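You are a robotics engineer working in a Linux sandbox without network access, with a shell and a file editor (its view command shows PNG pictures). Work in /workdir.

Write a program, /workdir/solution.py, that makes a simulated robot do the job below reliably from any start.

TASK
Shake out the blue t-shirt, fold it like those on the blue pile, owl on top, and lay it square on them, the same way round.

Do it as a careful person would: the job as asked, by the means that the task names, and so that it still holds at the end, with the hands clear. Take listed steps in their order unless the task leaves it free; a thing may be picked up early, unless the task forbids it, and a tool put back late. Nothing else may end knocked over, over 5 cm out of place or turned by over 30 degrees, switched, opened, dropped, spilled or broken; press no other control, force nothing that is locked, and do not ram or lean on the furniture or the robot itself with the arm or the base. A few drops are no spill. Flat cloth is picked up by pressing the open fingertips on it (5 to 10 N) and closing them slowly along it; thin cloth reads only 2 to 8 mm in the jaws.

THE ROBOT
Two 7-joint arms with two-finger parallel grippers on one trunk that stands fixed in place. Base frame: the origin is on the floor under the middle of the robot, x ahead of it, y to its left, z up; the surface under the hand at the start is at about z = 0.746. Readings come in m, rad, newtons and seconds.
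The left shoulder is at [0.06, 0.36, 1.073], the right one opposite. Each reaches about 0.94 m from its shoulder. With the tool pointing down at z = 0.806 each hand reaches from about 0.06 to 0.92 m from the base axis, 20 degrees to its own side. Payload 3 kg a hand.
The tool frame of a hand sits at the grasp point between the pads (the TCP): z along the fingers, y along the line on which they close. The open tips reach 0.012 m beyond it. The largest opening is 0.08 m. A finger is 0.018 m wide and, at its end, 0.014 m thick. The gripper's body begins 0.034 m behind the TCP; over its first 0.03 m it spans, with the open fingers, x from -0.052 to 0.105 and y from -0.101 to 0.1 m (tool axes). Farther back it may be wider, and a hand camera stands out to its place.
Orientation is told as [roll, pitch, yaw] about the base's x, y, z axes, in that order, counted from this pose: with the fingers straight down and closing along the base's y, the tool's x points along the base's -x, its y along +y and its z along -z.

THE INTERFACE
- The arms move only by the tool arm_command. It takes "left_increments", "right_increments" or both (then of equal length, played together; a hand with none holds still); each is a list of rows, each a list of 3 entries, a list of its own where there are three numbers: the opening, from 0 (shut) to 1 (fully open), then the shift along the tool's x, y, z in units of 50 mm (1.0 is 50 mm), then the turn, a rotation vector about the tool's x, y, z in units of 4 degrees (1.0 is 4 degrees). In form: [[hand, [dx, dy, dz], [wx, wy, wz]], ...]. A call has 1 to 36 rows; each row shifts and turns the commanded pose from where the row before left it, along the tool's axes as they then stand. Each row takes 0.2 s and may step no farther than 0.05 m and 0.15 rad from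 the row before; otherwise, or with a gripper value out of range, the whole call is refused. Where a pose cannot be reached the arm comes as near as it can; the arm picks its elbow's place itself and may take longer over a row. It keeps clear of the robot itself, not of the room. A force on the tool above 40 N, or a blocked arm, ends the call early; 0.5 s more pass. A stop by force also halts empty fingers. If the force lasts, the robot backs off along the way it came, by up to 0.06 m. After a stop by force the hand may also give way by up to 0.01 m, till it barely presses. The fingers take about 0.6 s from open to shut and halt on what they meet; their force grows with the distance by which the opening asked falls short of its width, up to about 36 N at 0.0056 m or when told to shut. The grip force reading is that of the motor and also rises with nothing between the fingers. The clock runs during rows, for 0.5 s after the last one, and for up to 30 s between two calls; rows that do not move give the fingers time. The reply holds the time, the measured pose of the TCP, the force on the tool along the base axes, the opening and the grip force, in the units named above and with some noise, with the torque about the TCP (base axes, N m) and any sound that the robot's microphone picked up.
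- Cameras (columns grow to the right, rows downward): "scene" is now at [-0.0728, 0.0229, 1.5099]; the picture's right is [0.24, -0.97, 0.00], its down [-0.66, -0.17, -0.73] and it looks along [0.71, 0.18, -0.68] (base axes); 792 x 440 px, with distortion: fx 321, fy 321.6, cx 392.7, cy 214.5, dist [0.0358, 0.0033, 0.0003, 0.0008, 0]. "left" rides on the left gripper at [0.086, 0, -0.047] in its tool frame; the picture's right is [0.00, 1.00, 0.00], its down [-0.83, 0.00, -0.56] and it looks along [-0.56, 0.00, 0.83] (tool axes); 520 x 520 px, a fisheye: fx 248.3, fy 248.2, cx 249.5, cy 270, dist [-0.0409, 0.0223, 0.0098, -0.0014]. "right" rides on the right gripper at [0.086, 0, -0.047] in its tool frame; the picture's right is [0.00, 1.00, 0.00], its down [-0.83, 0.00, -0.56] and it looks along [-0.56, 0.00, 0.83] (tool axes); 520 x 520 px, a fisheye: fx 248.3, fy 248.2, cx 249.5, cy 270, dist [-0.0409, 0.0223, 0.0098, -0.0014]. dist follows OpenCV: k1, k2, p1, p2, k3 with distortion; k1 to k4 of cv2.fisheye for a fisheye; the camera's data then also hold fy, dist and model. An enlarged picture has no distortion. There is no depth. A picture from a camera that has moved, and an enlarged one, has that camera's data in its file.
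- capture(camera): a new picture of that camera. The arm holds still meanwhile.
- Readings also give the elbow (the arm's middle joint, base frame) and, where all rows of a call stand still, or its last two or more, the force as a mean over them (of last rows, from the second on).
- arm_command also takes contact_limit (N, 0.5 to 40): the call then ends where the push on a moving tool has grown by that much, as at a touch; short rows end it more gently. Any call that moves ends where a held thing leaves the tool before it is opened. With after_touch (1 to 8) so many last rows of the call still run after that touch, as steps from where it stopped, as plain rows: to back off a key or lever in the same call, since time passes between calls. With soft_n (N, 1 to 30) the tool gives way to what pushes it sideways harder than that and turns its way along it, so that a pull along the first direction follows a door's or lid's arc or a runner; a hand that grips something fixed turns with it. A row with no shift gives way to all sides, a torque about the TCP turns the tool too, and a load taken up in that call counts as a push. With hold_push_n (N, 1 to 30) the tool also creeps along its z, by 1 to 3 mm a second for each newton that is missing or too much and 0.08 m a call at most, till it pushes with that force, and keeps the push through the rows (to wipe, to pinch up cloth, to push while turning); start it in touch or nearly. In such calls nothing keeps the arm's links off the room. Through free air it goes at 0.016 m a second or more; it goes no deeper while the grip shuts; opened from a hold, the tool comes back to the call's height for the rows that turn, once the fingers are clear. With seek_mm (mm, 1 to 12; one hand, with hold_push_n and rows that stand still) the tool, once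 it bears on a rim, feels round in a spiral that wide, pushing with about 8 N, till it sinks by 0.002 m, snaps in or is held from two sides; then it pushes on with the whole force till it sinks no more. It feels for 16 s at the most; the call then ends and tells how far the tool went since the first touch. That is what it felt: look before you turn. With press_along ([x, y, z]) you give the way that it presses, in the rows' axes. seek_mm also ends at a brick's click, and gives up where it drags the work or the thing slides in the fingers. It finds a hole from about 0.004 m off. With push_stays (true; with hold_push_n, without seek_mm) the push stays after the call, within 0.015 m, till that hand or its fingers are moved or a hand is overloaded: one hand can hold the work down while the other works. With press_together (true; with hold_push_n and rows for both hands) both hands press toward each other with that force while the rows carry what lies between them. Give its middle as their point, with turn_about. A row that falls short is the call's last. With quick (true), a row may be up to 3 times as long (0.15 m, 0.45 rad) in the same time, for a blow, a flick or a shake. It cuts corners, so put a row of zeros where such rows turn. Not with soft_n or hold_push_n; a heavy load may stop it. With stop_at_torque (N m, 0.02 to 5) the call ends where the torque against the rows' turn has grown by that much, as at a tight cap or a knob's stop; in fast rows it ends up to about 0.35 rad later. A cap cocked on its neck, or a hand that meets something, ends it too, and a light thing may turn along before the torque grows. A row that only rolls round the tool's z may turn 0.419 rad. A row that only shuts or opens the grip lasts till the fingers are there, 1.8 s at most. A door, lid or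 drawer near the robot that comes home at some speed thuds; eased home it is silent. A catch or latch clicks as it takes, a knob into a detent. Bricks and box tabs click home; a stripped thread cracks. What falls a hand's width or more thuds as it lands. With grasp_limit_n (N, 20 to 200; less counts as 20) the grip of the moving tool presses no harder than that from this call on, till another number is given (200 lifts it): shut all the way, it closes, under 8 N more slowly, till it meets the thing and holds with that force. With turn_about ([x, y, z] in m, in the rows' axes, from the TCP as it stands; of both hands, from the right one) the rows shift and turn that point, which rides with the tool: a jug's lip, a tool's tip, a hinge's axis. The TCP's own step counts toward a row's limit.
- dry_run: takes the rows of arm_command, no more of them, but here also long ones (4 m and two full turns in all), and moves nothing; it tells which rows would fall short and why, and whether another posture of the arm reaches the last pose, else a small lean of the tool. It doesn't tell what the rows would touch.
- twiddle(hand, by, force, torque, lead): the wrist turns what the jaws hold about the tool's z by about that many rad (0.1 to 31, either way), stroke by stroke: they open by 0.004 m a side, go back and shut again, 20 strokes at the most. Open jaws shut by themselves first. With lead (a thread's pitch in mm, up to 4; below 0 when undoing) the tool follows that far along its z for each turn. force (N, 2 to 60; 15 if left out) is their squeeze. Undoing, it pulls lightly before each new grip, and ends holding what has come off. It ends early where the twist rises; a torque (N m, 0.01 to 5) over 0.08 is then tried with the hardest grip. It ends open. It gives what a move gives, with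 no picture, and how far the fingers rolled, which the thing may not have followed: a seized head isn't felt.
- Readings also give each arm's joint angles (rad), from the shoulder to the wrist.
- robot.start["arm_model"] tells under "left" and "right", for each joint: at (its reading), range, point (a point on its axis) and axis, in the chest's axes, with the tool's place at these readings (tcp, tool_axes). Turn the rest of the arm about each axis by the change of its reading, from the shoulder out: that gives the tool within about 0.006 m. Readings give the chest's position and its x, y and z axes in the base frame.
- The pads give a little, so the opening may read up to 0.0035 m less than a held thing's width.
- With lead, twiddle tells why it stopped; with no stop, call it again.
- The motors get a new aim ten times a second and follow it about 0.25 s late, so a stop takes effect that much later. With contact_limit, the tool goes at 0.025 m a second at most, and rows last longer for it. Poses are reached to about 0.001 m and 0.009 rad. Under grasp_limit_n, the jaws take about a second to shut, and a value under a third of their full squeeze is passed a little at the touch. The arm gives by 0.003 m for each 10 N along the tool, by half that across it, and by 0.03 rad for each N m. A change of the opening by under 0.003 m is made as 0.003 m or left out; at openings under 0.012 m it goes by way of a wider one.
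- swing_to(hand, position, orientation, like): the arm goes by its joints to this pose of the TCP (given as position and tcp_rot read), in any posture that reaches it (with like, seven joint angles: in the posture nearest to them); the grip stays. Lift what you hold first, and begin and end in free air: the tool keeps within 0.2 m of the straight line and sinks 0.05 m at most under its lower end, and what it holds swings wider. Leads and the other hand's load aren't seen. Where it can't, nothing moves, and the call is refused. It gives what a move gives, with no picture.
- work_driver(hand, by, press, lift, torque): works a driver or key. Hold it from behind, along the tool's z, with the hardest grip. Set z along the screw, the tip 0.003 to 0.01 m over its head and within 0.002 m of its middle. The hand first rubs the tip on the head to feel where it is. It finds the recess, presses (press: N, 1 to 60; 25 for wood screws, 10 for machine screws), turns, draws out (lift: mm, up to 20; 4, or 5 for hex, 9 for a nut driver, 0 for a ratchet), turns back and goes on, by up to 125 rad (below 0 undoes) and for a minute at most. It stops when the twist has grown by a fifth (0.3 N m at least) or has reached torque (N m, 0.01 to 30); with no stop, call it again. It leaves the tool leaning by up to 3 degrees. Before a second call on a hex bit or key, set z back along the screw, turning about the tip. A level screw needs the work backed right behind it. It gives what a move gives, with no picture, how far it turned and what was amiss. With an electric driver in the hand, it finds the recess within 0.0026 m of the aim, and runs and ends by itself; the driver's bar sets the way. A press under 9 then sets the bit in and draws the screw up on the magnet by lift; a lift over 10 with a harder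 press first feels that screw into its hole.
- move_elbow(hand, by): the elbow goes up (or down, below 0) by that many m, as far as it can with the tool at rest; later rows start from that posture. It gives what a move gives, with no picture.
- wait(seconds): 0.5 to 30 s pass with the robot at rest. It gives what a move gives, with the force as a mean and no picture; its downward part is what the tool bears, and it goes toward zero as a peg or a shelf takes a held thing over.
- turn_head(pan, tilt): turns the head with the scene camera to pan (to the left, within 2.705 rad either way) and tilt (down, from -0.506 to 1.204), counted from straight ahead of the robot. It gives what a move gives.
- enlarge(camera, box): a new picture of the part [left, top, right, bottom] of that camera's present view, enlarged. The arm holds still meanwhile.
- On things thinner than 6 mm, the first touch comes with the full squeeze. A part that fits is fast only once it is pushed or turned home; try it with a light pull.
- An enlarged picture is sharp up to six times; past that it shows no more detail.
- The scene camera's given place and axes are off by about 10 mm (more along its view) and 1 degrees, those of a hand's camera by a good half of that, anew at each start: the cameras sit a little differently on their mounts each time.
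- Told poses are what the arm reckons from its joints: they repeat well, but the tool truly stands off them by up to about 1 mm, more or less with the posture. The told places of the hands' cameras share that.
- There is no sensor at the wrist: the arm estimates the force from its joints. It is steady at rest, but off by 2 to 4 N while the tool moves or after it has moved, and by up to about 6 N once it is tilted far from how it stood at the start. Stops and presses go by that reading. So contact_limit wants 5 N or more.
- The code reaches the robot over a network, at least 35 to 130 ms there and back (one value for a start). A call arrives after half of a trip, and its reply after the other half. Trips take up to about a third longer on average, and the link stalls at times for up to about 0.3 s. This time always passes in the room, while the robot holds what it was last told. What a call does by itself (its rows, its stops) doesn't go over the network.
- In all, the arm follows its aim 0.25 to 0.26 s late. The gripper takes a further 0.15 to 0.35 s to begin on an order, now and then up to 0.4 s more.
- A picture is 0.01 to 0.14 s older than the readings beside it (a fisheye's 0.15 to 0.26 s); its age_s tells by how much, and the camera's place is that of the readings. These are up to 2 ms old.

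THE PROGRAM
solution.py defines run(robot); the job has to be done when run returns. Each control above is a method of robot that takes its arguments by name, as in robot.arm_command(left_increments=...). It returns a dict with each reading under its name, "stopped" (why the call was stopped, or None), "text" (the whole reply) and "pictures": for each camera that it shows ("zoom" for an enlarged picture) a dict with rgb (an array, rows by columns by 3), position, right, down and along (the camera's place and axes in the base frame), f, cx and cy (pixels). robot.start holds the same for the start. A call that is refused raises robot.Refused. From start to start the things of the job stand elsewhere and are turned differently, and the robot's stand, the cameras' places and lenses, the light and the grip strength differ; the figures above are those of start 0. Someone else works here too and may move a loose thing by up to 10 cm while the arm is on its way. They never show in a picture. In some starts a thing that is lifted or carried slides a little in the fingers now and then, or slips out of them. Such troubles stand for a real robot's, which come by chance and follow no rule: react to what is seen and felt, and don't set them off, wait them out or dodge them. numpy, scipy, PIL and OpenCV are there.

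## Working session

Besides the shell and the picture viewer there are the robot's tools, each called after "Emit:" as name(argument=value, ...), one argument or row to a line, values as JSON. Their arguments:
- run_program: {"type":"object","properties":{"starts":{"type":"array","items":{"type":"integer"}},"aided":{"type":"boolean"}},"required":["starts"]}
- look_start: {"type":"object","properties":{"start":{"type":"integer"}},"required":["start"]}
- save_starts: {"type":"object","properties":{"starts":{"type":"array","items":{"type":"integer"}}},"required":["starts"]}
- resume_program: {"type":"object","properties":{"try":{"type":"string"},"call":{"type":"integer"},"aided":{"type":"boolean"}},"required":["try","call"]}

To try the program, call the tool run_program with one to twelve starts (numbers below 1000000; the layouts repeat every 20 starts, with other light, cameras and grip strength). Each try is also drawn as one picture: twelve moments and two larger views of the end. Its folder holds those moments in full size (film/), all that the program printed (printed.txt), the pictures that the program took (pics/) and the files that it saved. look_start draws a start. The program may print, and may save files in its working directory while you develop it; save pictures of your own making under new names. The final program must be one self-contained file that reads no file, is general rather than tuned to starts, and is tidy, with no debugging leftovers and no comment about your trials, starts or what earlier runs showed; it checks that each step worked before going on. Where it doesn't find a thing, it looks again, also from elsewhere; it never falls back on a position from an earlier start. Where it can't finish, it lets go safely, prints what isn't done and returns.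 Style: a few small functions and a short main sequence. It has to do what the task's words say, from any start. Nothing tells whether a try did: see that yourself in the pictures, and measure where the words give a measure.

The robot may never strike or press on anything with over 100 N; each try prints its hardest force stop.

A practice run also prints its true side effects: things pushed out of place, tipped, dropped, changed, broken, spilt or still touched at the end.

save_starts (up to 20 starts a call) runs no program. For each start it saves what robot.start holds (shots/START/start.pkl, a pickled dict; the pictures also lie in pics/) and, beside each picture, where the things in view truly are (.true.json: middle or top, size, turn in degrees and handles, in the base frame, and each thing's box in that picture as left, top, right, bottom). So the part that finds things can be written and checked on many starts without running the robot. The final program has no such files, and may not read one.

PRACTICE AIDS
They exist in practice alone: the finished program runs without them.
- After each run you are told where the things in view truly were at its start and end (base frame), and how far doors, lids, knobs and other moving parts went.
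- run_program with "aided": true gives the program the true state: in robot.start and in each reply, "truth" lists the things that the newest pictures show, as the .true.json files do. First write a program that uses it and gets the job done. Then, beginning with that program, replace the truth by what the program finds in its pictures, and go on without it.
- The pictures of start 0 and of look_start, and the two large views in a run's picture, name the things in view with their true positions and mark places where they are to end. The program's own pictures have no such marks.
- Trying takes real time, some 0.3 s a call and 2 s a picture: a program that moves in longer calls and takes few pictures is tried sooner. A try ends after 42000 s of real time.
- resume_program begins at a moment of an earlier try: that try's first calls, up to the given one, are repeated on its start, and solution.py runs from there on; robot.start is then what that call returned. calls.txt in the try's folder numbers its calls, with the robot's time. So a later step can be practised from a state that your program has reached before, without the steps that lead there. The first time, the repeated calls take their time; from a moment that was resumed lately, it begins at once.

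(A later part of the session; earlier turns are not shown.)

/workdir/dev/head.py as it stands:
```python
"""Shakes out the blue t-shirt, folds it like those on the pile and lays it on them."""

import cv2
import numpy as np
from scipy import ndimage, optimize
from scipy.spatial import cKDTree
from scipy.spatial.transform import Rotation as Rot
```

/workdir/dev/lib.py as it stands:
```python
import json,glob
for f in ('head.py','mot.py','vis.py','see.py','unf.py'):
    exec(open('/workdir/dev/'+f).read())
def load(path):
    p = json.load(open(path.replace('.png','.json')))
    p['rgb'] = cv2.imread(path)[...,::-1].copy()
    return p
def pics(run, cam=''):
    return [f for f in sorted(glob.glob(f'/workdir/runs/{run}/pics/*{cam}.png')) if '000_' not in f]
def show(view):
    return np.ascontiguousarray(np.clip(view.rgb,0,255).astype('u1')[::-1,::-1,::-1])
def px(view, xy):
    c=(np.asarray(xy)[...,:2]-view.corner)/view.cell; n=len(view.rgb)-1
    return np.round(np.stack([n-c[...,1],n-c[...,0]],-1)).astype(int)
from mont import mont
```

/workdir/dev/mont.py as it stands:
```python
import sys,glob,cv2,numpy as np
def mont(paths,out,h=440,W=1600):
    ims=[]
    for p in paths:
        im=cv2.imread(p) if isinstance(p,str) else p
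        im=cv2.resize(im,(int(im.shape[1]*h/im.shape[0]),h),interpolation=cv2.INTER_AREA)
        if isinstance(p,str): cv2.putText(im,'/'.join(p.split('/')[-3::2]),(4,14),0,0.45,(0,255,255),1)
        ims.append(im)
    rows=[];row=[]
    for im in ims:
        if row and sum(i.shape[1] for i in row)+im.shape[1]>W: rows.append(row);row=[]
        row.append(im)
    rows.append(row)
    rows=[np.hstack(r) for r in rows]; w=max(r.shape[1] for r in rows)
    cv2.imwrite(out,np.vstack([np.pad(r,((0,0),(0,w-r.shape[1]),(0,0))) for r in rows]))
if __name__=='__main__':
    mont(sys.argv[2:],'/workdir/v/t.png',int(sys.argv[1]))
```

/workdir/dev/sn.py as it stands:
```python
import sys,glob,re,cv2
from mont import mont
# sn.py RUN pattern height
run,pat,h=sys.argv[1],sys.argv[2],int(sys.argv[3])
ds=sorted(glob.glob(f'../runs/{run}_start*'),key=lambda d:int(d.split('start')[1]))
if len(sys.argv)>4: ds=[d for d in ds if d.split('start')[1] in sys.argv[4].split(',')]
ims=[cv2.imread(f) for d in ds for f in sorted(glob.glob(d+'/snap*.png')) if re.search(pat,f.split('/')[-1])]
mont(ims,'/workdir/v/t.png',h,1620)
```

Emit:
run_program(
  starts=[24,25,26,27,28,29,30,31,32,33,34,35],
  aided=true,
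)

```text
start 24: the program ran to its end; ended at 275 s after 128 calls; force stops 0; side effects: none; picture: runs/014_start24/film.png
truly, at the start (base frame, m): blue t-shirt middle [0.684, 0.168, 0.774], its own corners (two of the hem, then the upper outer ends) [[0.613, 0.134, 0.743], [0.677, 0.169, 0.743], [0.767, 0.095, 0.743], [0.605, 0.219, 0.743]], the middle of its top edge [0.771, 0.178, 0.747], 20% lying open; blue album page middle [0.612, -0.155, 0.756], turned -90.0 degrees; yellow album page middle [0.7, -0.155, 0.756], turned -90.0 degrees; purple album page middle [0.524, -0.155, 0.756], turned -90.0 degrees; spacer strip middle [0.662, -0.25, 0.755], turned -90.0 degrees; spacer strip middle [0.662, -0.3, 0.755], turned -90.0 degrees; spacer strip middle [0.662, -0.35, 0.755], turned -90.0 degrees; album back cover middle [0.552, -0.35, 0.767], turned -90.0 degrees; album leaflet middle [0.913, -0.35, 0.873], turned -90.0 degrees
truly, at the end (base frame, m): blue t-shirt middle [0.395, 0.711, 0.784], its own corners (two of the hem, then the upper outer ends) [[0.5, 0.846, 0.791], [0.522, 0.654, 0.753], [0.447, 0.723, 0.796], [0.42, 0.637, 0.785]], the middle of its top edge [0.401, 0.613, 0.744], 34% lying open; folded blue t-shirt middle [0.421, 0.791, 0.773], turned -94.0 degrees; album back cover middle [0.552, -0.35, 0.767], turned -90.0 degrees; purple album page middle [0.524, -0.155, 0.756], turned -90.0 degrees; yellow napkin middle [0.662, 0.733, 0.766], its own corners [[0.688, 0.83, 0.768], [0.655, 0.728, 0.742], [0.716, 0.634, 0.742], [0.728, 0.799, 0.742]], 29% lying open; spacer strip middle [0.662, -0.35, 0.755], turned -90.0 degrees; spacer strip middle [0.662, -0.3, 0.755], turned -90.0 degrees; spacer strip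 middle [0.662, -0.25, 0.755], turned -90.0 degrees; blue album page middle [0.612, -0.155, 0.756], turned -90.0 degrees; yellow album page middle [0.7, -0.155, 0.756], turned -90.0 degrees

start 25: the program ran to its end; ended at 223 s after 104 calls; force stops 0; side effects: none; picture: runs/014_start25/film.png
truly, at the start (base frame, m): blue t-shirt middle [0.683, 0.06, 0.774], its own corners (two of the hem, then the upper outer ends) [[0.604, 0.054, 0.743], [0.676, 0.064, 0.743], [0.735, -0.037, 0.743], [0.626, 0.136, 0.743]], the middle of its top edge [0.767, 0.04, 0.747], 21% lying open; blue album page middle [0.612, -0.255, 0.756], turned -90.0 degrees; purple album page middle [0.524, -0.255, 0.756], turned -90.0 degrees; yellow album page middle [0.7, -0.255, 0.756], turned -90.0 degrees; spacer strip middle [0.662, -0.35, 0.755], turned -90.0 degrees; spacer strip middle [0.662, -0.4, 0.755], turned -90.0 degrees; album back cover middle [0.552, -0.45, 0.767], turned -90.0 degrees; spacer strip middle [0.662, -0.45, 0.755], turned -90.0 degrees
truly, at the end (base frame, m): blue t-shirt middle [0.422, 0.635, 0.793], its own corners (two of the hem, then the upper outer ends) [[0.483, 0.661, 0.788], [0.531, 0.547, 0.744], [0.481, 0.492, 0.75], [0.409, 0.637, 0.831]], the middle of its top edge [0.35, 0.581, 0.785], 36% lying open; folded blue t-shirt middle [0.419, 0.67, 0.773], turned -89.0 degrees; purple album page middle [0.524, -0.255, 0.756], turned -90.0 degrees; album back cover middle [0.552, -0.45, 0.767], turned -90.0 degrees; blue album page middle [0.612, -0.255, 0.756], turned -90.0 degrees; yellow napkin middle [0.662, 0.633, 0.766], its own corners [[0.688, 0.73, 0.768], [0.655, 0.628, 0.742], [0.716, 0.534, 0.742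], [0.728, 0.699, 0.742]], 29% lying open; spacer strip middle [0.662, -0.35, 0.755], turned -90.0 degrees; spacer strip middle [0.662, -0.4, 0.755], turned -90.0 degrees; spacer strip middle [0.662, -0.45, 0.755], turned -90.0 degrees; yellow album page middle [0.7, -0.255, 0.756], turned -90.0 degrees

start 26: the program ran to its end; ended at 239 s after 108 calls; force stops 0; side effects: none; picture: runs/014_start26/film.png
truly, at the start (base frame, m): blue t-shirt middle [0.728, 0.149, 0.774], its own corners (two of the hem, then the upper outer ends) [[0.649, 0.153, 0.743], [0.722, 0.154, 0.743], [0.767, 0.046, 0.743], [0.682, 0.232, 0.743]], the middle of its top edge [0.809, 0.118, 0.747], 21% lying open; spacer strip middle [0.662, -0.25, 0.755], turned -90.0 degrees; blue album page middle [0.612, -0.155, 0.756], turned -90.0 degrees; spacer strip middle [0.662, -0.3, 0.755], turned -90.0 degrees; yellow album page middle [0.7, -0.155, 0.756], turned -90.0 degrees; spacer strip middle [0.662, -0.35, 0.755], turned -90.0 degrees; purple album page middle [0.524, -0.155, 0.756], turned -90.0 degrees; album back cover middle [0.552, -0.35, 0.767], turned -90.0 degrees; album leaflet middle [0.913, -0.35, 0.873], turned -90.0 degrees
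truly, at the end (base frame, m): blue t-shirt middle [0.402, 0.773, 0.802], its own corners (two of the hem, then the upper outer ends) [[0.498, 0.794, 0.807], [0.502, 0.713, 0.785], [0.526, 0.718, 0.789], [0.338, 0.85, 0.799]], the middle of its top edge [0.478, 0.758, 0.809], 25% lying open; folded blue t-shirt middle [0.419, 0.77, 0.773], turned -89.0 degrees; folded blue t-shirt middle [0.429, 0.775, 0.752], turned -91.0 degrees; album back cover middle [0.552, -0.35, 0.767], turned -90.0 degrees; purple album page middle [0.524, -0.155, 0.756], turned -90.0 degrees; yellow napkin middle [0.662, 0.734, 0.766], its own corners [[0.687, 0.83, 0.768], [0.654, 0.729, 0.742], [0.716, 0.634, 0.742], [0.728, 0.8, 0.742]], 29% lying open; spacer strip middle [0.662, -0.35, 0.755], turned -90.0 degrees; spacer strip middle [0.662, -0.3, 0.755], turned -90.0 degrees; spacer strip middle [0.662, -0.25, 0.755], turned -90.0 degrees; blue album page middle [0.612, -0.155, 0.756], turned -90.0 degrees; yellow album page middle [0.7, -0.155, 0.756], turned -90.0 degrees

start 27: the program ran to its end; ended at 261 s after 119 calls; force stops 0; side effects: none; picture: runs/014_start27/film.png
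truly, at the start (base frame, m): blue t-shirt middle [0.676, 0.015, 0.774], its own corners (two of the hem, then the upper outer ends) [[0.597, 0.012, 0.743], [0.669, 0.019, 0.743], [0.724, -0.084, 0.743], [0.622, 0.093, 0.743]], the middle of its top edge [0.76, -0.009, 0.747], 20% lying open; purple album page middle [0.524, -0.305, 0.756], turned -90.0 degrees; blue album page middle [0.612, -0.305, 0.756], turned -90.0 degrees; yellow album page middle [0.7, -0.305, 0.756], turned -90.0 degrees; spacer strip middle [0.662, -0.4, 0.755], turned -90.0 degrees; spacer strip middle [0.662, -0.45, 0.755], turned -90.0 degrees; album back cover middle [0.552, -0.5, 0.767], turned -90.0 degrees; spacer strip middle [0.662, -0.5, 0.755], turned -90.0 degrees
truly, at the end (base frame, m): blue t-shirt middle [0.403, 0.644, 0.796], its own corners (two of the hem, then the upper outer ends) [[0.521, 0.671, 0.817], [0.473, 0.646, 0.802], [0.372, 0.571, 0.805], [0.351, 0.699, 0.792]], the middle of its top edge [0.497, 0.664, 0.813], 27% lying open; folded blue t-shirt middle [0.419, 0.62, 0.773], turned -89.0 degrees; folded blue t-shirt middle [0.429, 0.624, 0.752], turned -91.0 degrees; purple album page middle [0.524, -0.305, 0.756], turned -90.0 degrees; album back cover middle [0.552, -0.5, 0.767], turned -90.0 degrees; blue album page middle [0.612, -0.305, 0.756], turned -90.0 degrees; yellow napkin middle [0.662, 0.583, 0.766], its own corners [[0.688, 0.68, 0.768], [0.655, 0.578, 0.742], [0.716, 0.484, 0.742], [0.728, 0.649, 0.742]], 29% lying open; spacer strip middle [0.662, -0.4, 0.755], turned -90.0 degrees; spacer strip middle [0.662, -0.45, 0.755], turned -90.0 degrees; spacer strip middle [0.662, -0.5, 0.755], turned -90.0 degrees; yellow album page middle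 [0.7, -0.305, 0.756], turned -90.0 degrees

start 28: the program ran to its end; ended at 231 s after 99 calls; force stops 0; side effects: none; picture: runs/014_start28/film.png
truly, at the start (base frame, m): blue t-shirt middle [0.668, 0.06, 0.774], its own corners (two of the hem, then the upper outer ends) [[0.589, 0.053, 0.743], [0.661, 0.063, 0.743], [0.719, -0.038, 0.743], [0.611, 0.135, 0.743]], the middle of its top edge [0.752, 0.039, 0.747], 21% lying open; purple album page middle [0.524, -0.255, 0.756], turned -90.0 degrees; blue album page middle [0.612, -0.255, 0.756], turned -90.0 degrees; yellow album page middle [0.7, -0.255, 0.756], turned -90.0 degrees; spacer strip middle [0.662, -0.35, 0.755], turned -90.0 degrees; spacer strip middle [0.662, -0.4, 0.755], turned -90.0 degrees; album back cover middle [0.552, -0.45, 0.767], turned -90.0 degrees; spacer strip middle [0.662, -0.45, 0.755], turned -90.0 degrees
truly, at the end (base frame, m): blue t-shirt middle [0.411, 0.677, 0.791], its own corners (two of the hem, then the upper outer ends) [[0.502, 0.746, 0.786], [0.493, 0.579, 0.783], [0.428, 0.513, 0.748], [0.414, 0.734, 0.79]], the middle of its top edge [0.513, 0.707, 0.788], 34% lying open; folded blue t-shirt middle [0.419, 0.67, 0.773], turned -89.0 degrees; folded blue t-shirt middle [0.429, 0.675, 0.752], turned -91.0 degrees; purple album page middle [0.524, -0.255, 0.756], turned -90.0 degrees; album back cover middle [0.552, -0.45, 0.767], turned -90.0 degrees; blue album page middle [0.612, -0.255, 0.756], turned -90.0 degrees; yellow napkin middle [0.662, 0.634, 0.766], its own corners [[0.687, 0.73, 0.768], [0.654, 0.629, 0.742], [0.716, 0.534, 0.742], [0.728, 0.7, 0.742]], 29% lying open; spacer strip middle [0.662, -0.35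, 0.755], turned -90.0 degrees; spacer strip middle [0.662, -0.4, 0.755], turned -90.0 degrees; spacer strip middle [0.662, -0.45, 0.755], turned -90.0 degrees; yellow album page middle [0.7, -0.255, 0.756], turned -90.0 degrees

start 29: the program ran to its end; ended at 262 s after 115 calls; force stops 0; side effects: none; picture: runs/014_start29/film.png
truly, at the start (base frame, m): blue t-shirt middle [0.676, 0.074, 0.774], its own corners (two of the hem, then the upper outer ends) [[0.597, 0.077, 0.743], [0.67, 0.078, 0.743], [0.715, -0.029, 0.743], [0.629, 0.156, 0.743]], the middle of its top edge [0.757, 0.043, 0.747], 20% lying open; purple album page middle [0.524, -0.255, 0.756], turned -90.0 degrees; blue album page middle [0.612, -0.255, 0.756], turned -90.0 degrees; yellow album page middle [0.7, -0.255, 0.756], turned -90.0 degrees; spacer strip middle [0.662, -0.35, 0.755], turned -90.0 degrees; spacer strip middle [0.662, -0.4, 0.755], turned -90.0 degrees; album back cover middle [0.552, -0.45, 0.767], turned -90.0 degrees
truly, at the end (base frame, m): blue t-shirt middle [0.385, 0.67, 0.803], its own corners (two of the hem, then the upper outer ends) [[0.494, 0.703, 0.785], [0.492, 0.648, 0.801], [0.379, 0.654, 0.796], [0.429, 0.692, 0.828]], the middle of its top edge [0.414, 0.59, 0.807], 23% lying open; folded blue t-shirt middle [0.419, 0.67, 0.773], turned -89.0 degrees; folded blue t-shirt middle [0.429, 0.674, 0.752], turned -91.0 degrees; purple album page middle [0.524, -0.255, 0.756], turned -90.0 degrees; album back cover middle [0.552, -0.45, 0.767], turned -90.0 degrees; blue album page middle [0.612, -0.255, 0.756], turned -90.0 degrees; yellow napkin middle [0.662, 0.633, 0.766], its own corners [[0.688, 0.73, 0.768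], [0.655, 0.628, 0.742], [0.716, 0.534, 0.742], [0.728, 0.699, 0.742]], 29% lying open; spacer strip middle [0.662, -0.35, 0.755], turned -90.0 degrees; spacer strip middle [0.662, -0.4, 0.755], turned -90.0 degrees; spacer strip middle [0.662, -0.45, 0.755], turned -90.0 degrees; yellow album page middle [0.7, -0.255, 0.756], turned -90.0 degrees

start 30: the program ran to its end; ended at 266 s after 116 calls; force stops 0; side effects: none; picture: runs/014_start30/film.png
truly, at the start (base frame, m): blue t-shirt middle [0.679, 0.019, 0.774], its own corners (two of the hem, then the upper outer ends) [[0.6, 0.013, 0.743], [0.672, 0.022, 0.743], [0.73, -0.079, 0.743], [0.623, 0.095, 0.743]], the middle of its top edge [0.763, -0.003, 0.747], 21% lying open; blue album page middle [0.612, -0.305, 0.756], turned -90.0 degrees; purple album page middle [0.524, -0.305, 0.756], turned -90.0 degrees; yellow album page middle [0.7, -0.305, 0.756], turned -90.0 degrees; spacer strip middle [0.662, -0.4, 0.755], turned -90.0 degrees; spacer strip middle [0.662, -0.45, 0.755], turned -90.0 degrees; album back cover middle [0.552, -0.5, 0.767], turned -90.0 degrees; spacer strip middle [0.662, -0.5, 0.755], turned -90.0 degrees
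truly, at the end (base frame, m): blue t-shirt middle [0.406, 0.64, 0.798], its own corners (two of the hem, then the upper outer ends) [[0.503, 0.681, 0.795], [0.442, 0.628, 0.798], [0.412, 0.552, 0.798], [0.402, 0.676, 0.793]], the middle of its top edge [0.508, 0.664, 0.788], 26% lying open; folded blue t-shirt middle [0.419, 0.622, 0.773], turned -89.0 degrees; folded blue t-shirt middle [0.429, 0.626, 0.752], turned -92.0 degrees; purple album page middle [0.524, -0.305, 0.756], turned -90.0 degrees; album back cover middle [0.552, -0.5, 0.767], turned -90.0 degrees; blue album page middle [0.612, -0.305, 0.756], turned -90.0 degrees; yellow napkin middle [0.662, 0.584, 0.766], its own corners [[0.687, 0.68, 0.768], [0.654, 0.579, 0.742], [0.716, 0.484, 0.742], [0.728, 0.65, 0.742]], 29% lying open; spacer strip middle [0.662, -0.4, 0.755], turned -90.0 degrees; spacer strip middle [0.662, -0.45, 0.755], turned -90.0 degrees; spacer strip middle [0.662, -0.5, 0.755], turned -90.0 degrees; yellow album page middle [0.7, -0.305, 0.756], turned -90.0 degrees

start 31: the program ran to its end; ended at 245 s after 109 calls; force stops 0; side effects: none; picture: runs/014_start31/film.png
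truly, at the start (base frame, m): blue t-shirt middle [0.724, 0.138, 0.774], its own corners (two of the hem, then the upper outer ends) [[0.646, 0.152, 0.743], [0.718, 0.143, 0.743], [0.748, 0.03, 0.743], [0.689, 0.225, 0.743]], the middle of its top edge [0.8, 0.096, 0.747], 20% lying open; blue album page middle [0.612, -0.155, 0.756], turned -90.0 degrees; yellow album page middle [0.7, -0.155, 0.756], turned -90.0 degrees; spacer strip middle [0.662, -0.25, 0.755], turned -90.0 degrees; purple album page middle [0.524, -0.155, 0.756], turned -90.0 degrees; spacer strip middle [0.662, -0.3, 0.755], turned -90.0 degrees; spacer strip middle [0.662, -0.35, 0.755], turned -90.0 degrees; album back cover middle [0.552, -0.35, 0.767], turned -90.0 degrees; album leaflet middle [0.913, -0.35, 0.873], turned -90.0 degrees
truly, at the end (base frame, m): blue t-shirt middle [0.408, 0.71, 0.787], its own corners (two of the hem, then the upper outer ends) [[0.503, 0.845, 0.794], [0.483, 0.661, 0.788], [0.509, 0.557, 0.748], [0.409, 0.641, 0.8]], the middle of its top edge [0.338, 0.604, 0.747], 36% lying open; folded blue t-shirt middle [0.419, 0.77, 0.773], turned -89.0 degrees; folded blue t-shirt middle [0.429, 0.775, 0.752], turned -91.0 degrees; album back cover middle [0.552, -0.35, 0.767], turned -90.0 degrees; purple album page middle [0.524, -0.155, 0.756], turned -90.0 degrees; yellow napkin middle [0.662, 0.734, 0.766], its own corners [[0.687, 0.83, 0.768], [0.654, 0.729, 0.742], [0.716, 0.634, 0.742], [0.728, 0.8, 0.742]], 29% lying open; spacer strip middle [0.662, -0.35, 0.755], turned -90.0 degrees; spacer strip middle [0.662, -0.3, 0.755], turned -90.0 degrees; spacer strip middle [0.662, -0.25, 0.755], turned -90.0 degrees; blue album page middle [0.612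, -0.155, 0.756], turned -90.0 degrees; yellow album page middle [0.7, -0.155, 0.756], turned -90.0 degrees

start 32: the program ran to its end; ended at 258 s after 113 calls; force stops 0; side effects: none; picture: runs/014_start32/film.png
truly, at the start (base frame, m): blue t-shirt middle [0.713, -0.16, 0.774], its own corners (two of the hem, then the upper outer ends) [[0.643, -0.196, 0.743], [0.705, -0.159, 0.743], [0.798, -0.23, 0.743], [0.632, -0.112, 0.743]], the middle of its top edge [0.799, -0.147, 0.747], 20% lying open; purple album page middle [0.524, -0.455, 0.756], turned -90.0 degrees; blue album page middle [0.612, -0.455, 0.756], turned -90.0 degrees; yellow album page middle [0.7, -0.455, 0.756], turned -90.0 degrees; spacer strip middle [0.662, -0.55, 0.755], turned -90.0 degrees; spacer strip middle [0.662, -0.6, 0.755], turned -90.0 degrees; album back cover middle [0.552, -0.65, 0.767], turned -90.0 degrees; spacer strip middle [0.662, -0.65, 0.755], turned -90.0 degrees
truly, at the end (base frame, m): blue t-shirt middle [0.406, 0.468, 0.802], its own corners (two of the hem, then the upper outer ends) [[0.509, 0.513, 0.795], [0.485, 0.494, 0.815], [0.522, 0.384, 0.783], [0.373, 0.535, 0.794]], the middle of its top edge [0.487, 0.465, 0.829], 24% lying open; folded blue t-shirt middle [0.419, 0.47, 0.773], turned -89.0 degrees; folded blue t-shirt middle [0.429, 0.475, 0.752], turned -91.0 degrees; purple album page middle [0.524, -0.455, 0.756], turned -90.0 degrees; album back cover middle [0.552, -0.65, 0.767], turned -90.0 degrees; blue album page middle [0.612, -0.455, 0.756], turned -90.0 degrees; yellow napkin middle [0.662, 0.434, 0.766], its own corners [[0.687, 0.53, 0.768], [0.654, 0.429, 0.742], [0.716, 0.334, 0.742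], [0.728, 0.5, 0.742]], 29% lying open; spacer strip middle [0.662, -0.55, 0.755], turned -90.0 degrees; spacer strip middle [0.662, -0.6, 0.755], turned -90.0 degrees; spacer strip middle [0.662, -0.65, 0.755], turned -90.0 degrees; yellow album page middle [0.7, -0.455, 0.756], turned -90.0 degrees

start 33: the program ran to its end; ended at 281 s after 127 calls; force stops 0; side effects: none; picture: runs/014_start33/film.png
truly, at the start (base frame, m): blue t-shirt middle [0.682, 0.049, 0.774], its own corners (two of the hem, then the upper outer ends) [[0.604, 0.033, 0.743], [0.674, 0.051, 0.743], [0.745, -0.041, 0.743], [0.616, 0.117, 0.743]], the middle of its top edge [0.768, 0.039, 0.747], 20% lying open; blue album page middle [0.612, -0.255, 0.756], turned -90.0 degrees; yellow album page middle [0.7, -0.255, 0.756], turned -90.0 degrees; spacer strip middle [0.662, -0.35, 0.755], turned -90.0 degrees; purple album page middle [0.524, -0.255, 0.756], turned -90.0 degrees; spacer strip middle [0.662, -0.4, 0.755], turned -90.0 degrees; spacer strip middle [0.662, -0.45, 0.755], turned -90.0 degrees; album back cover middle [0.552, -0.45, 0.767], turned -90.0 degrees; album leaflet middle [0.913, -0.45, 0.873], turned -90.0 degrees
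truly, at the end (base frame, m): blue t-shirt middle [0.4, 0.639, 0.787], its own corners (two of the hem, then the upper outer ends) [[0.501, 0.724, 0.804], [0.478, 0.574, 0.77], [0.386, 0.607, 0.788], [0.347, 0.616, 0.811]], the middle of its top edge [0.414, 0.525, 0.744], 34% lying open; folded blue t-shirt middle [0.421, 0.721, 0.773], turned -95.0 degrees; folded blue t-shirt middle [0.428, 0.691, 0.752], turned -95.0 degrees; purple album page middle [0.524, -0.255, 0.756], turned -90.0 degrees; album back cover middle [0.552, -0.45, 0.767], turned -90.0 degrees; blue album page middle [0.612, -0.255, 0.756], turned -90.0 degrees; yellow napkin middle [0.662, 0.634, 0.766], its own corners [[0.687, 0.73, 0.768], [0.654, 0.629, 0.742], [0.716, 0.534, 0.742], [0.728, 0.7, 0.742]], 29% lying open; spacer strip middle [0.662, -0.35, 0.755], turned -90.0 degrees; spacer strip middle [0.662, -0.4, 0.755], turned -90.0 degrees; spacer strip middle [0.662, -0.45, 0.755], turned -90.0 degrees; yellow album page middle [0.7, -0.255, 0.756], turned -90.0 degrees

start 34: the program ran to its end; ended at 237 s after 109 calls; force stops 0; side effects: none; picture: runs/014_start34/film.png
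truly, at the start (base frame, m): blue t-shirt middle [0.669, 0.001, 0.774], its own corners (two of the hem, then the upper outer ends) [[0.592, 0.022, 0.743], [0.664, 0.007, 0.743], [0.684, -0.108, 0.743], [0.642, 0.092, 0.743]], the middle of its top edge [0.741, -0.047, 0.747], 21% lying open; blue album page middle [0.612, -0.305, 0.756], turned -90.0 degrees; purple album page middle [0.524, -0.305, 0.756], turned -90.0 degrees; yellow album page middle [0.7, -0.305, 0.756], turned -90.0 degrees; spacer strip middle [0.662, -0.4, 0.755], turned -90.0 degrees; spacer strip middle [0.662, -0.45, 0.755], turned -90.0 degrees; spacer strip middle [0.662, -0.5, 0.755], turned -90.0 degrees; album back cover middle [0.552, -0.5, 0.767], turned -90.0 degrees; album leaflet middle [0.913, -0.5, 0.873], turned -90.0 degrees
truly, at the end (base frame, m): blue t-shirt middle [0.419, 0.557, 0.785], its own corners (two of the hem, then the upper outer ends) [[0.506, 0.686, 0.792], [0.467, 0.504, 0.8], [0.547, 0.416, 0.743], [0.421, 0.509, 0.799]], the middle of its top edge [0.392, 0.454, 0.744], 38% lying open; folded blue t-shirt middle [0.418, 0.622, 0.773], turned -89.0 degrees; folded blue t-shirt middle [0.429, 0.626, 0.752], turned -92.0 degrees; purple album page middle [0.524, -0.305, 0.756], turned -90.0 degrees; album back cover middle [0.552, -0.5, 0.767], turned -90.0 degrees; blue album page middle [0.612, -0.305, 0.756], turned -90.0 degrees; yellow napkin middle [0.662, 0.584, 0.766], its own corners [[0.687, 0.68, 0.768], [0.654, 0.579, 0.742], [0.716, 0.484, 0.742], [0.728, 0.65, 0.742]], 29% lying open; spacer strip middle [0.662, -0.4, 0.755], turned -90.0 degrees; spacer strip middle [0.662, -0.45, 0.755], turned -90.0 degrees; spacer strip middle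 [0.662, -0.5, 0.755], turned -90.0 degrees; yellow album page middle [0.7, -0.305, 0.756], turned -90.0 degrees

start 35: the program ran to its end; ended at 260 s after 115 calls; force stops 0; side effects: none; picture: runs/014_start35/film.png
truly, at the start (base frame, m): blue t-shirt middle [0.706, -0.018, 0.774], its own corners (two of the hem, then the upper outer ends) [[0.627, -0.007, 0.743], [0.7, -0.013, 0.743], [0.735, -0.125, 0.743], [0.667, 0.068, 0.743]], the middle of its top edge [0.784, -0.057, 0.747], 21% lying open; purple album page middle [0.574, -0.305, 0.756], turned -90.0 degrees; blue album page middle [0.662, -0.305, 0.756], turned -90.0 degrees; yellow album page middle [0.75, -0.305, 0.756], turned -90.0 degrees; spacer strip middle [0.712, -0.4, 0.755], turned -90.0 degrees; spacer strip middle [0.712, -0.45, 0.755], turned -90.0 degrees; album back cover middle [0.602, -0.5, 0.767], turned -90.0 degrees; spacer strip middle [0.712, -0.5, 0.755], turned -90.0 degrees
truly, at the end (base frame, m): blue t-shirt middle [0.428, 0.615, 0.802], its own corners (two of the hem, then the upper outer ends) [[0.565, 0.669, 0.785], [0.565, 0.575, 0.785], [0.421, 0.593, 0.795], [0.431, 0.663, 0.804]], the middle of its top edge [0.434, 0.552, 0.82], 24% lying open; folded blue t-shirt middle [0.469, 0.621, 0.773], turned -89.0 degrees; folded blue t-shirt middle [0.479, 0.625, 0.752], turned -91.0 degrees; purple album page middle [0.574, -0.305, 0.756], turned -90.0 degrees; album back cover middle [0.602, -0.5, 0.767], turned -90.0 degrees; blue album page middle [0.662, -0.305, 0.756], turned -90.0 degrees; yellow napkin middle [0.712, 0.584, 0.766], its own corners [[0.737, 0.68, 0.768], [0.704, 0.579, 0.742], [0.766, 0.484, 0.742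], [0.778, 0.65, 0.742]], 29% lying open; spacer strip middle [0.712, -0.4, 0.755], turned -90.0 degrees; spacer strip middle [0.712, -0.45, 0.755], turned -90.0 degrees; spacer strip middle [0.712, -0.5, 0.755], turned -90.0 degrees; yellow album page middle [0.75, -0.305, 0.756], turned -90.0 degrees
```

```bash
cd /workdir/dev && python3 sn.py 014 'strip|cross|end' 270
```

```text
(no output)
```

View /workdir/v/t.png

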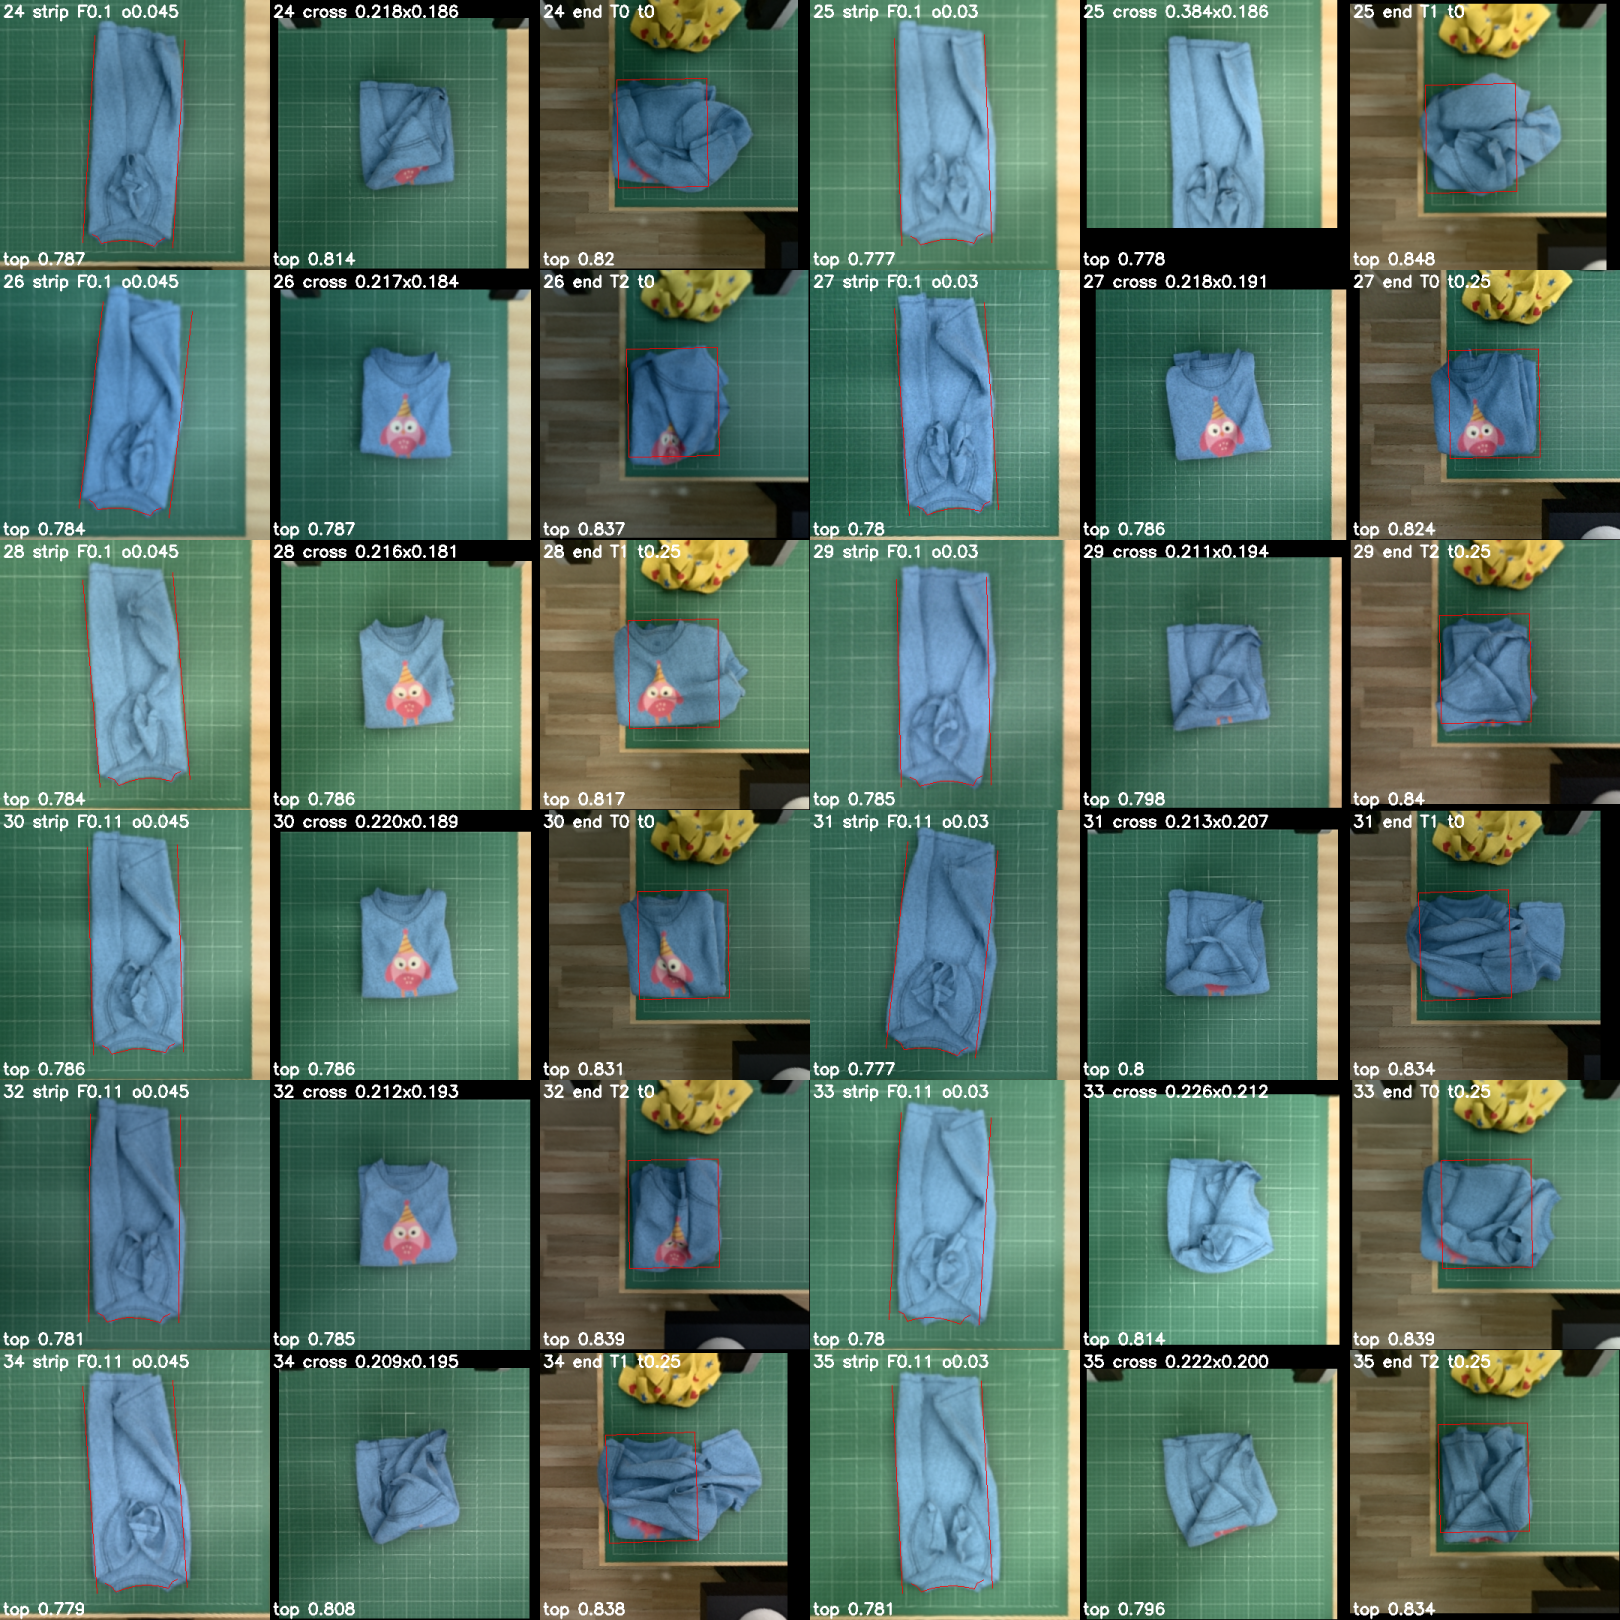

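```bash
cd /workdir/runs && for s in 24 25 26 27 28 29 30 31 32 33 34 35; do echo "$s $(grep -h '^grab\|NOT' 014_start$s/log.txt | sed 's/grab //' | tr '\n' ' ')"; done; grep -A9 'strip' 014_start24/log.txt | cut -c1-200;  grep -A9 'strip' 014_start34/log.txt | cut -c1-200; cd ../dev; python3 sn.py 014 'side' 200 24,26,28,34
```

```text
24 [4.6] [4.8, 6.1] [3.7, 3.7] [3.7] [3.6] [4.3] [0.0, 4.0] [5.1, 9.0] [6.9] 
25 [4.3, 3.6] [3.6, 3.6] [4.0] [3.2] [3.6] [1.4, 2.2] NOT ARRIVED [6.5] 
26 [4.0] [4.3, 2.7] [3.5, 3.2] [3.5] [4.3] [3.0] [1.8, 4.7] [7.7] 
27 [4.3, 3.2] [3.4, 3.6] [4.0] [2.9] [4.1] [4.5] [1.8, 3.2] [7.0, 7.6] [7.9] 
28 [4.5, 3.8] [3.4, 3.7] [4.2] [4.3] [4.0] [2.9, 4.5] [10.9] 
29 [4.4, 3.2] [3.7, 3.6] [2.7] [4.1] [2.7] [4.4] [0.0, 3.6] [8.2] 
30 [4.7, 5.5] [3.2, 3.2] [3.8] [4.4] [3.0] [2.7, 2.3] [7.7, 8.8] [7.3] 
31 [4.7, 3.4] [3.2, 3.6] [4.2] [4.0] [4.4] [2.9] [0.0, 4.4] [6.8] 
32 [4.2, 3.4] [3.3, 4.0] [3.4] [4.5] [2.9] [2.9] [2.4, 3.7] [6.5] 
33 [4.9, 5.6] [3.4, 3.4] [3.2] [4.2] [2.8] [3.9] [0.0, 4.1] [4.5, 0.0] [6.2] 
34 [4.5, 3.5] [2.6, 2.9] [3.5] [4.2] [2.9] [2.9] [0.0, 7.0] [7.4] 
35 [4.3, 5.5] [3.4, 3.8] [4.1] [4.3] [3.6] [4.3] [0.0, 4.2] [9.5] 
snap 7 strip F0.1 o0.045
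[84 arm 2s t=180]  l:0.509,0.406,0.975 -1.05,-0.00,-0.00 F2,0,0 w80.0 e1.33 r:0.489,0.006,0.973 0.95,0.00,-0.01 F1,1,0 w45.4 e1.37
[85 arm 9s t=184]  l:0.307,0.288,0.767 -1.62,-0.27,-0.06 F-0,0,13 w44.2 e1.34 r:0.300,0.142,0.767 1.52,0.00,0.16 F-2,1,3 w45.4 e1.29
[86 arm 23s t=186]  l:0.308,0.288,0.768 -1.62,-0.27,-0.07 F0,0,7 w44.4 e1.34 r:0.301,0.143,0.761 1.52,0.00,0.16 F0,2,2 w45.4 e1.28
[87 arm 24s t=187]  l:0.308,0.288,0.768 -1.62,-0.27,-0.07 F1,1,8 w44.5 e1.34 r:0.301,0.144,0.759 1.52,0.01,0.16 F-0,-0,6 w45.3 e1.28
[88 arm 20s t=189]  l:0.308,0.288,0.766 -1.61,-0.27,-0.07 F2,-2,0 w0.0 e1.34 r:0.302,0.144,0.758 1.53,0.01,0.16 F0,1,6 w4.0 e1.28
grab [0.0, 4.0]
[89 arm 69s t=194]  l:0.677,0.271,0.785 -1.62,-0.51,-0.12 F0,-1,1 w0.0 e1.15 r:0.668,0.123,0.782 1.52,-0.25,0.36 F1,1,1 w4.0 e1.10
[90 arm 38s t=195]  l:0.677,0.270,0.784 -1.62,-0.51,-0.12 F1,-2,2 w40.0 e1.15 r:0.668,0.123,0.782 1.52,-0.25,0.36 F1,1,1 w40.0 e1.10
[91 arm 22s t=198]  l:0.679,0.298,0.893 -1.61,-0.01,-0.15 F-1,-1,0 w40.0 e1.27 r:0.670,0.097,0.894 1.52,0.00,0.15 F1,0,2 w40.0 e1.22
snap 7 strip F0.11 o0.045
[83 arm 2s t=171]  l:0.499,0.310,0.976 -0.90,0.00,0.00 F2,-1,-0 w79.7 e1.36 r:0.535,-0.089,0.974 1.09,-0.00,0.00 F0,-1,-1 w44.8 e1.38
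[84 arm 15s t=176]  l:0.313,0.168,0.766 -1.48,0.00,-0.15 F1,-0,1 w44.5 e1.35 r:0.329,0.023,0.765 1.66,-0.01,0.15 F-0,0,-2 w44.8 e1.31
[85 arm 20s t=178]  l:0.313,0.168,0.760 -1.48,0.01,-0.15 F1,0,3 w44.5 e1.34 r:0.329,0.025,0.759 1.66,-0.01,0.15 F0,-1,5 w44.8 e1.31
[86 arm 18s t=179]  l:0.313,0.167,0.759 -1.48,0.01,-0.15 F0,1,7 w44.5 e1.34 r:0.329,0.025,0.759 1.66,-0.00,0.15 F0,-2,7 w44.8 e1.31
[87 arm 62s t=185]  l:0.314,0.167,0.759 -1.48,0.01,-0.15 F3,0,7 w0.0 e1.34 r:0.330,0.026,0.759 1.66,-0.01,0.15 F2,-0,8 w7.0 e1.31
grab [0.0, 7.0]
[88 arm 56s t=189]  l:0.683,0.201,0.782 -1.48,-0.49,-0.20 F0,-0,1 w0.0 e1.14 r:0.696,0.055,0.779 1.66,-0.27,0.26 F0,0,0 w3.8 e1.10
[89 arm 42s t=191]  l:0.683,0.200,0.782 -1.48,-0.49,-0.19 F1,0,0 w40.0 e1.14 r:0.696,0.055,0.779 1.66,-0.27,0.26 F3,0,-2 w40.0 e1.10
[90 arm 21s t=193]  l:0.680,0.227,0.894 -1.47,0.01,-0.15 F1,0,-0 w40.0 e1.27 r:0.699,0.026,0.894 1.67,-0.02,0.15 F2,-2,-3 w40.0 e1.22
```

View /workdir/v/t.png

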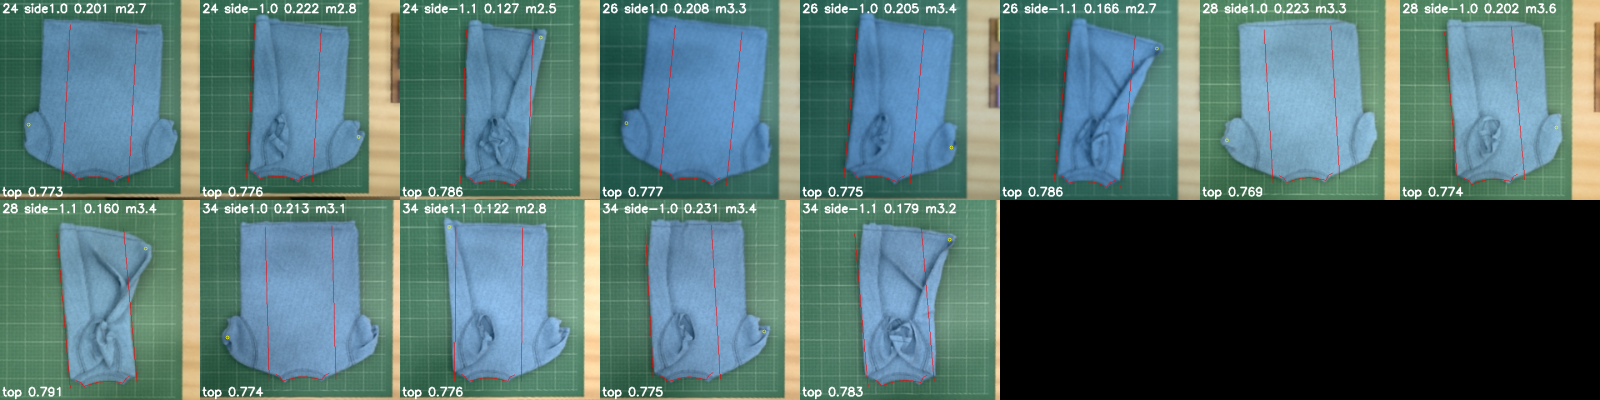

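```bash
cd /workdir/dev && python3 - <<'E'
from lib import *
ims=[]
for s in (27,30,28):
    f=pics(f'014_start{s}','left')
    ims+= [cv2.imread(f[-1])]
    ims+= [cv2.imread(sorted(glob.glob(f'/workdir/runs/014_start{s}/film/*'))[-1])]
print(sorted(glob.glob(f'/workdir/runs/014_start{s}/film/*')))
mont(ims,'/workdir/v/t.png',400,1620)
E
```

```text
['/workdir/runs/014_start28/film/00_0s.png', '/workdir/runs/014_start28/film/01_18s.png', '/workdir/runs/014_start28/film/02_30s.png', '/workdir/runs/014_start28/film/03_46s.png', '/workdir/runs/014_start28/film/04_71s.png', '/workdir/runs/014_start28/film/05_90s.png', '/workdir/runs/014_start28/film/06_101s.png', '/workdir/runs/014_start28/film/07_125s.png', '/workdir/runs/014_start28/film/08_152s.png', '/workdir/runs/014_start28/film/09_183s.png', '/workdir/runs/014_start28/film/10_205s.png', '/workdir/runs/014_start28/film/11_231s.png']
```

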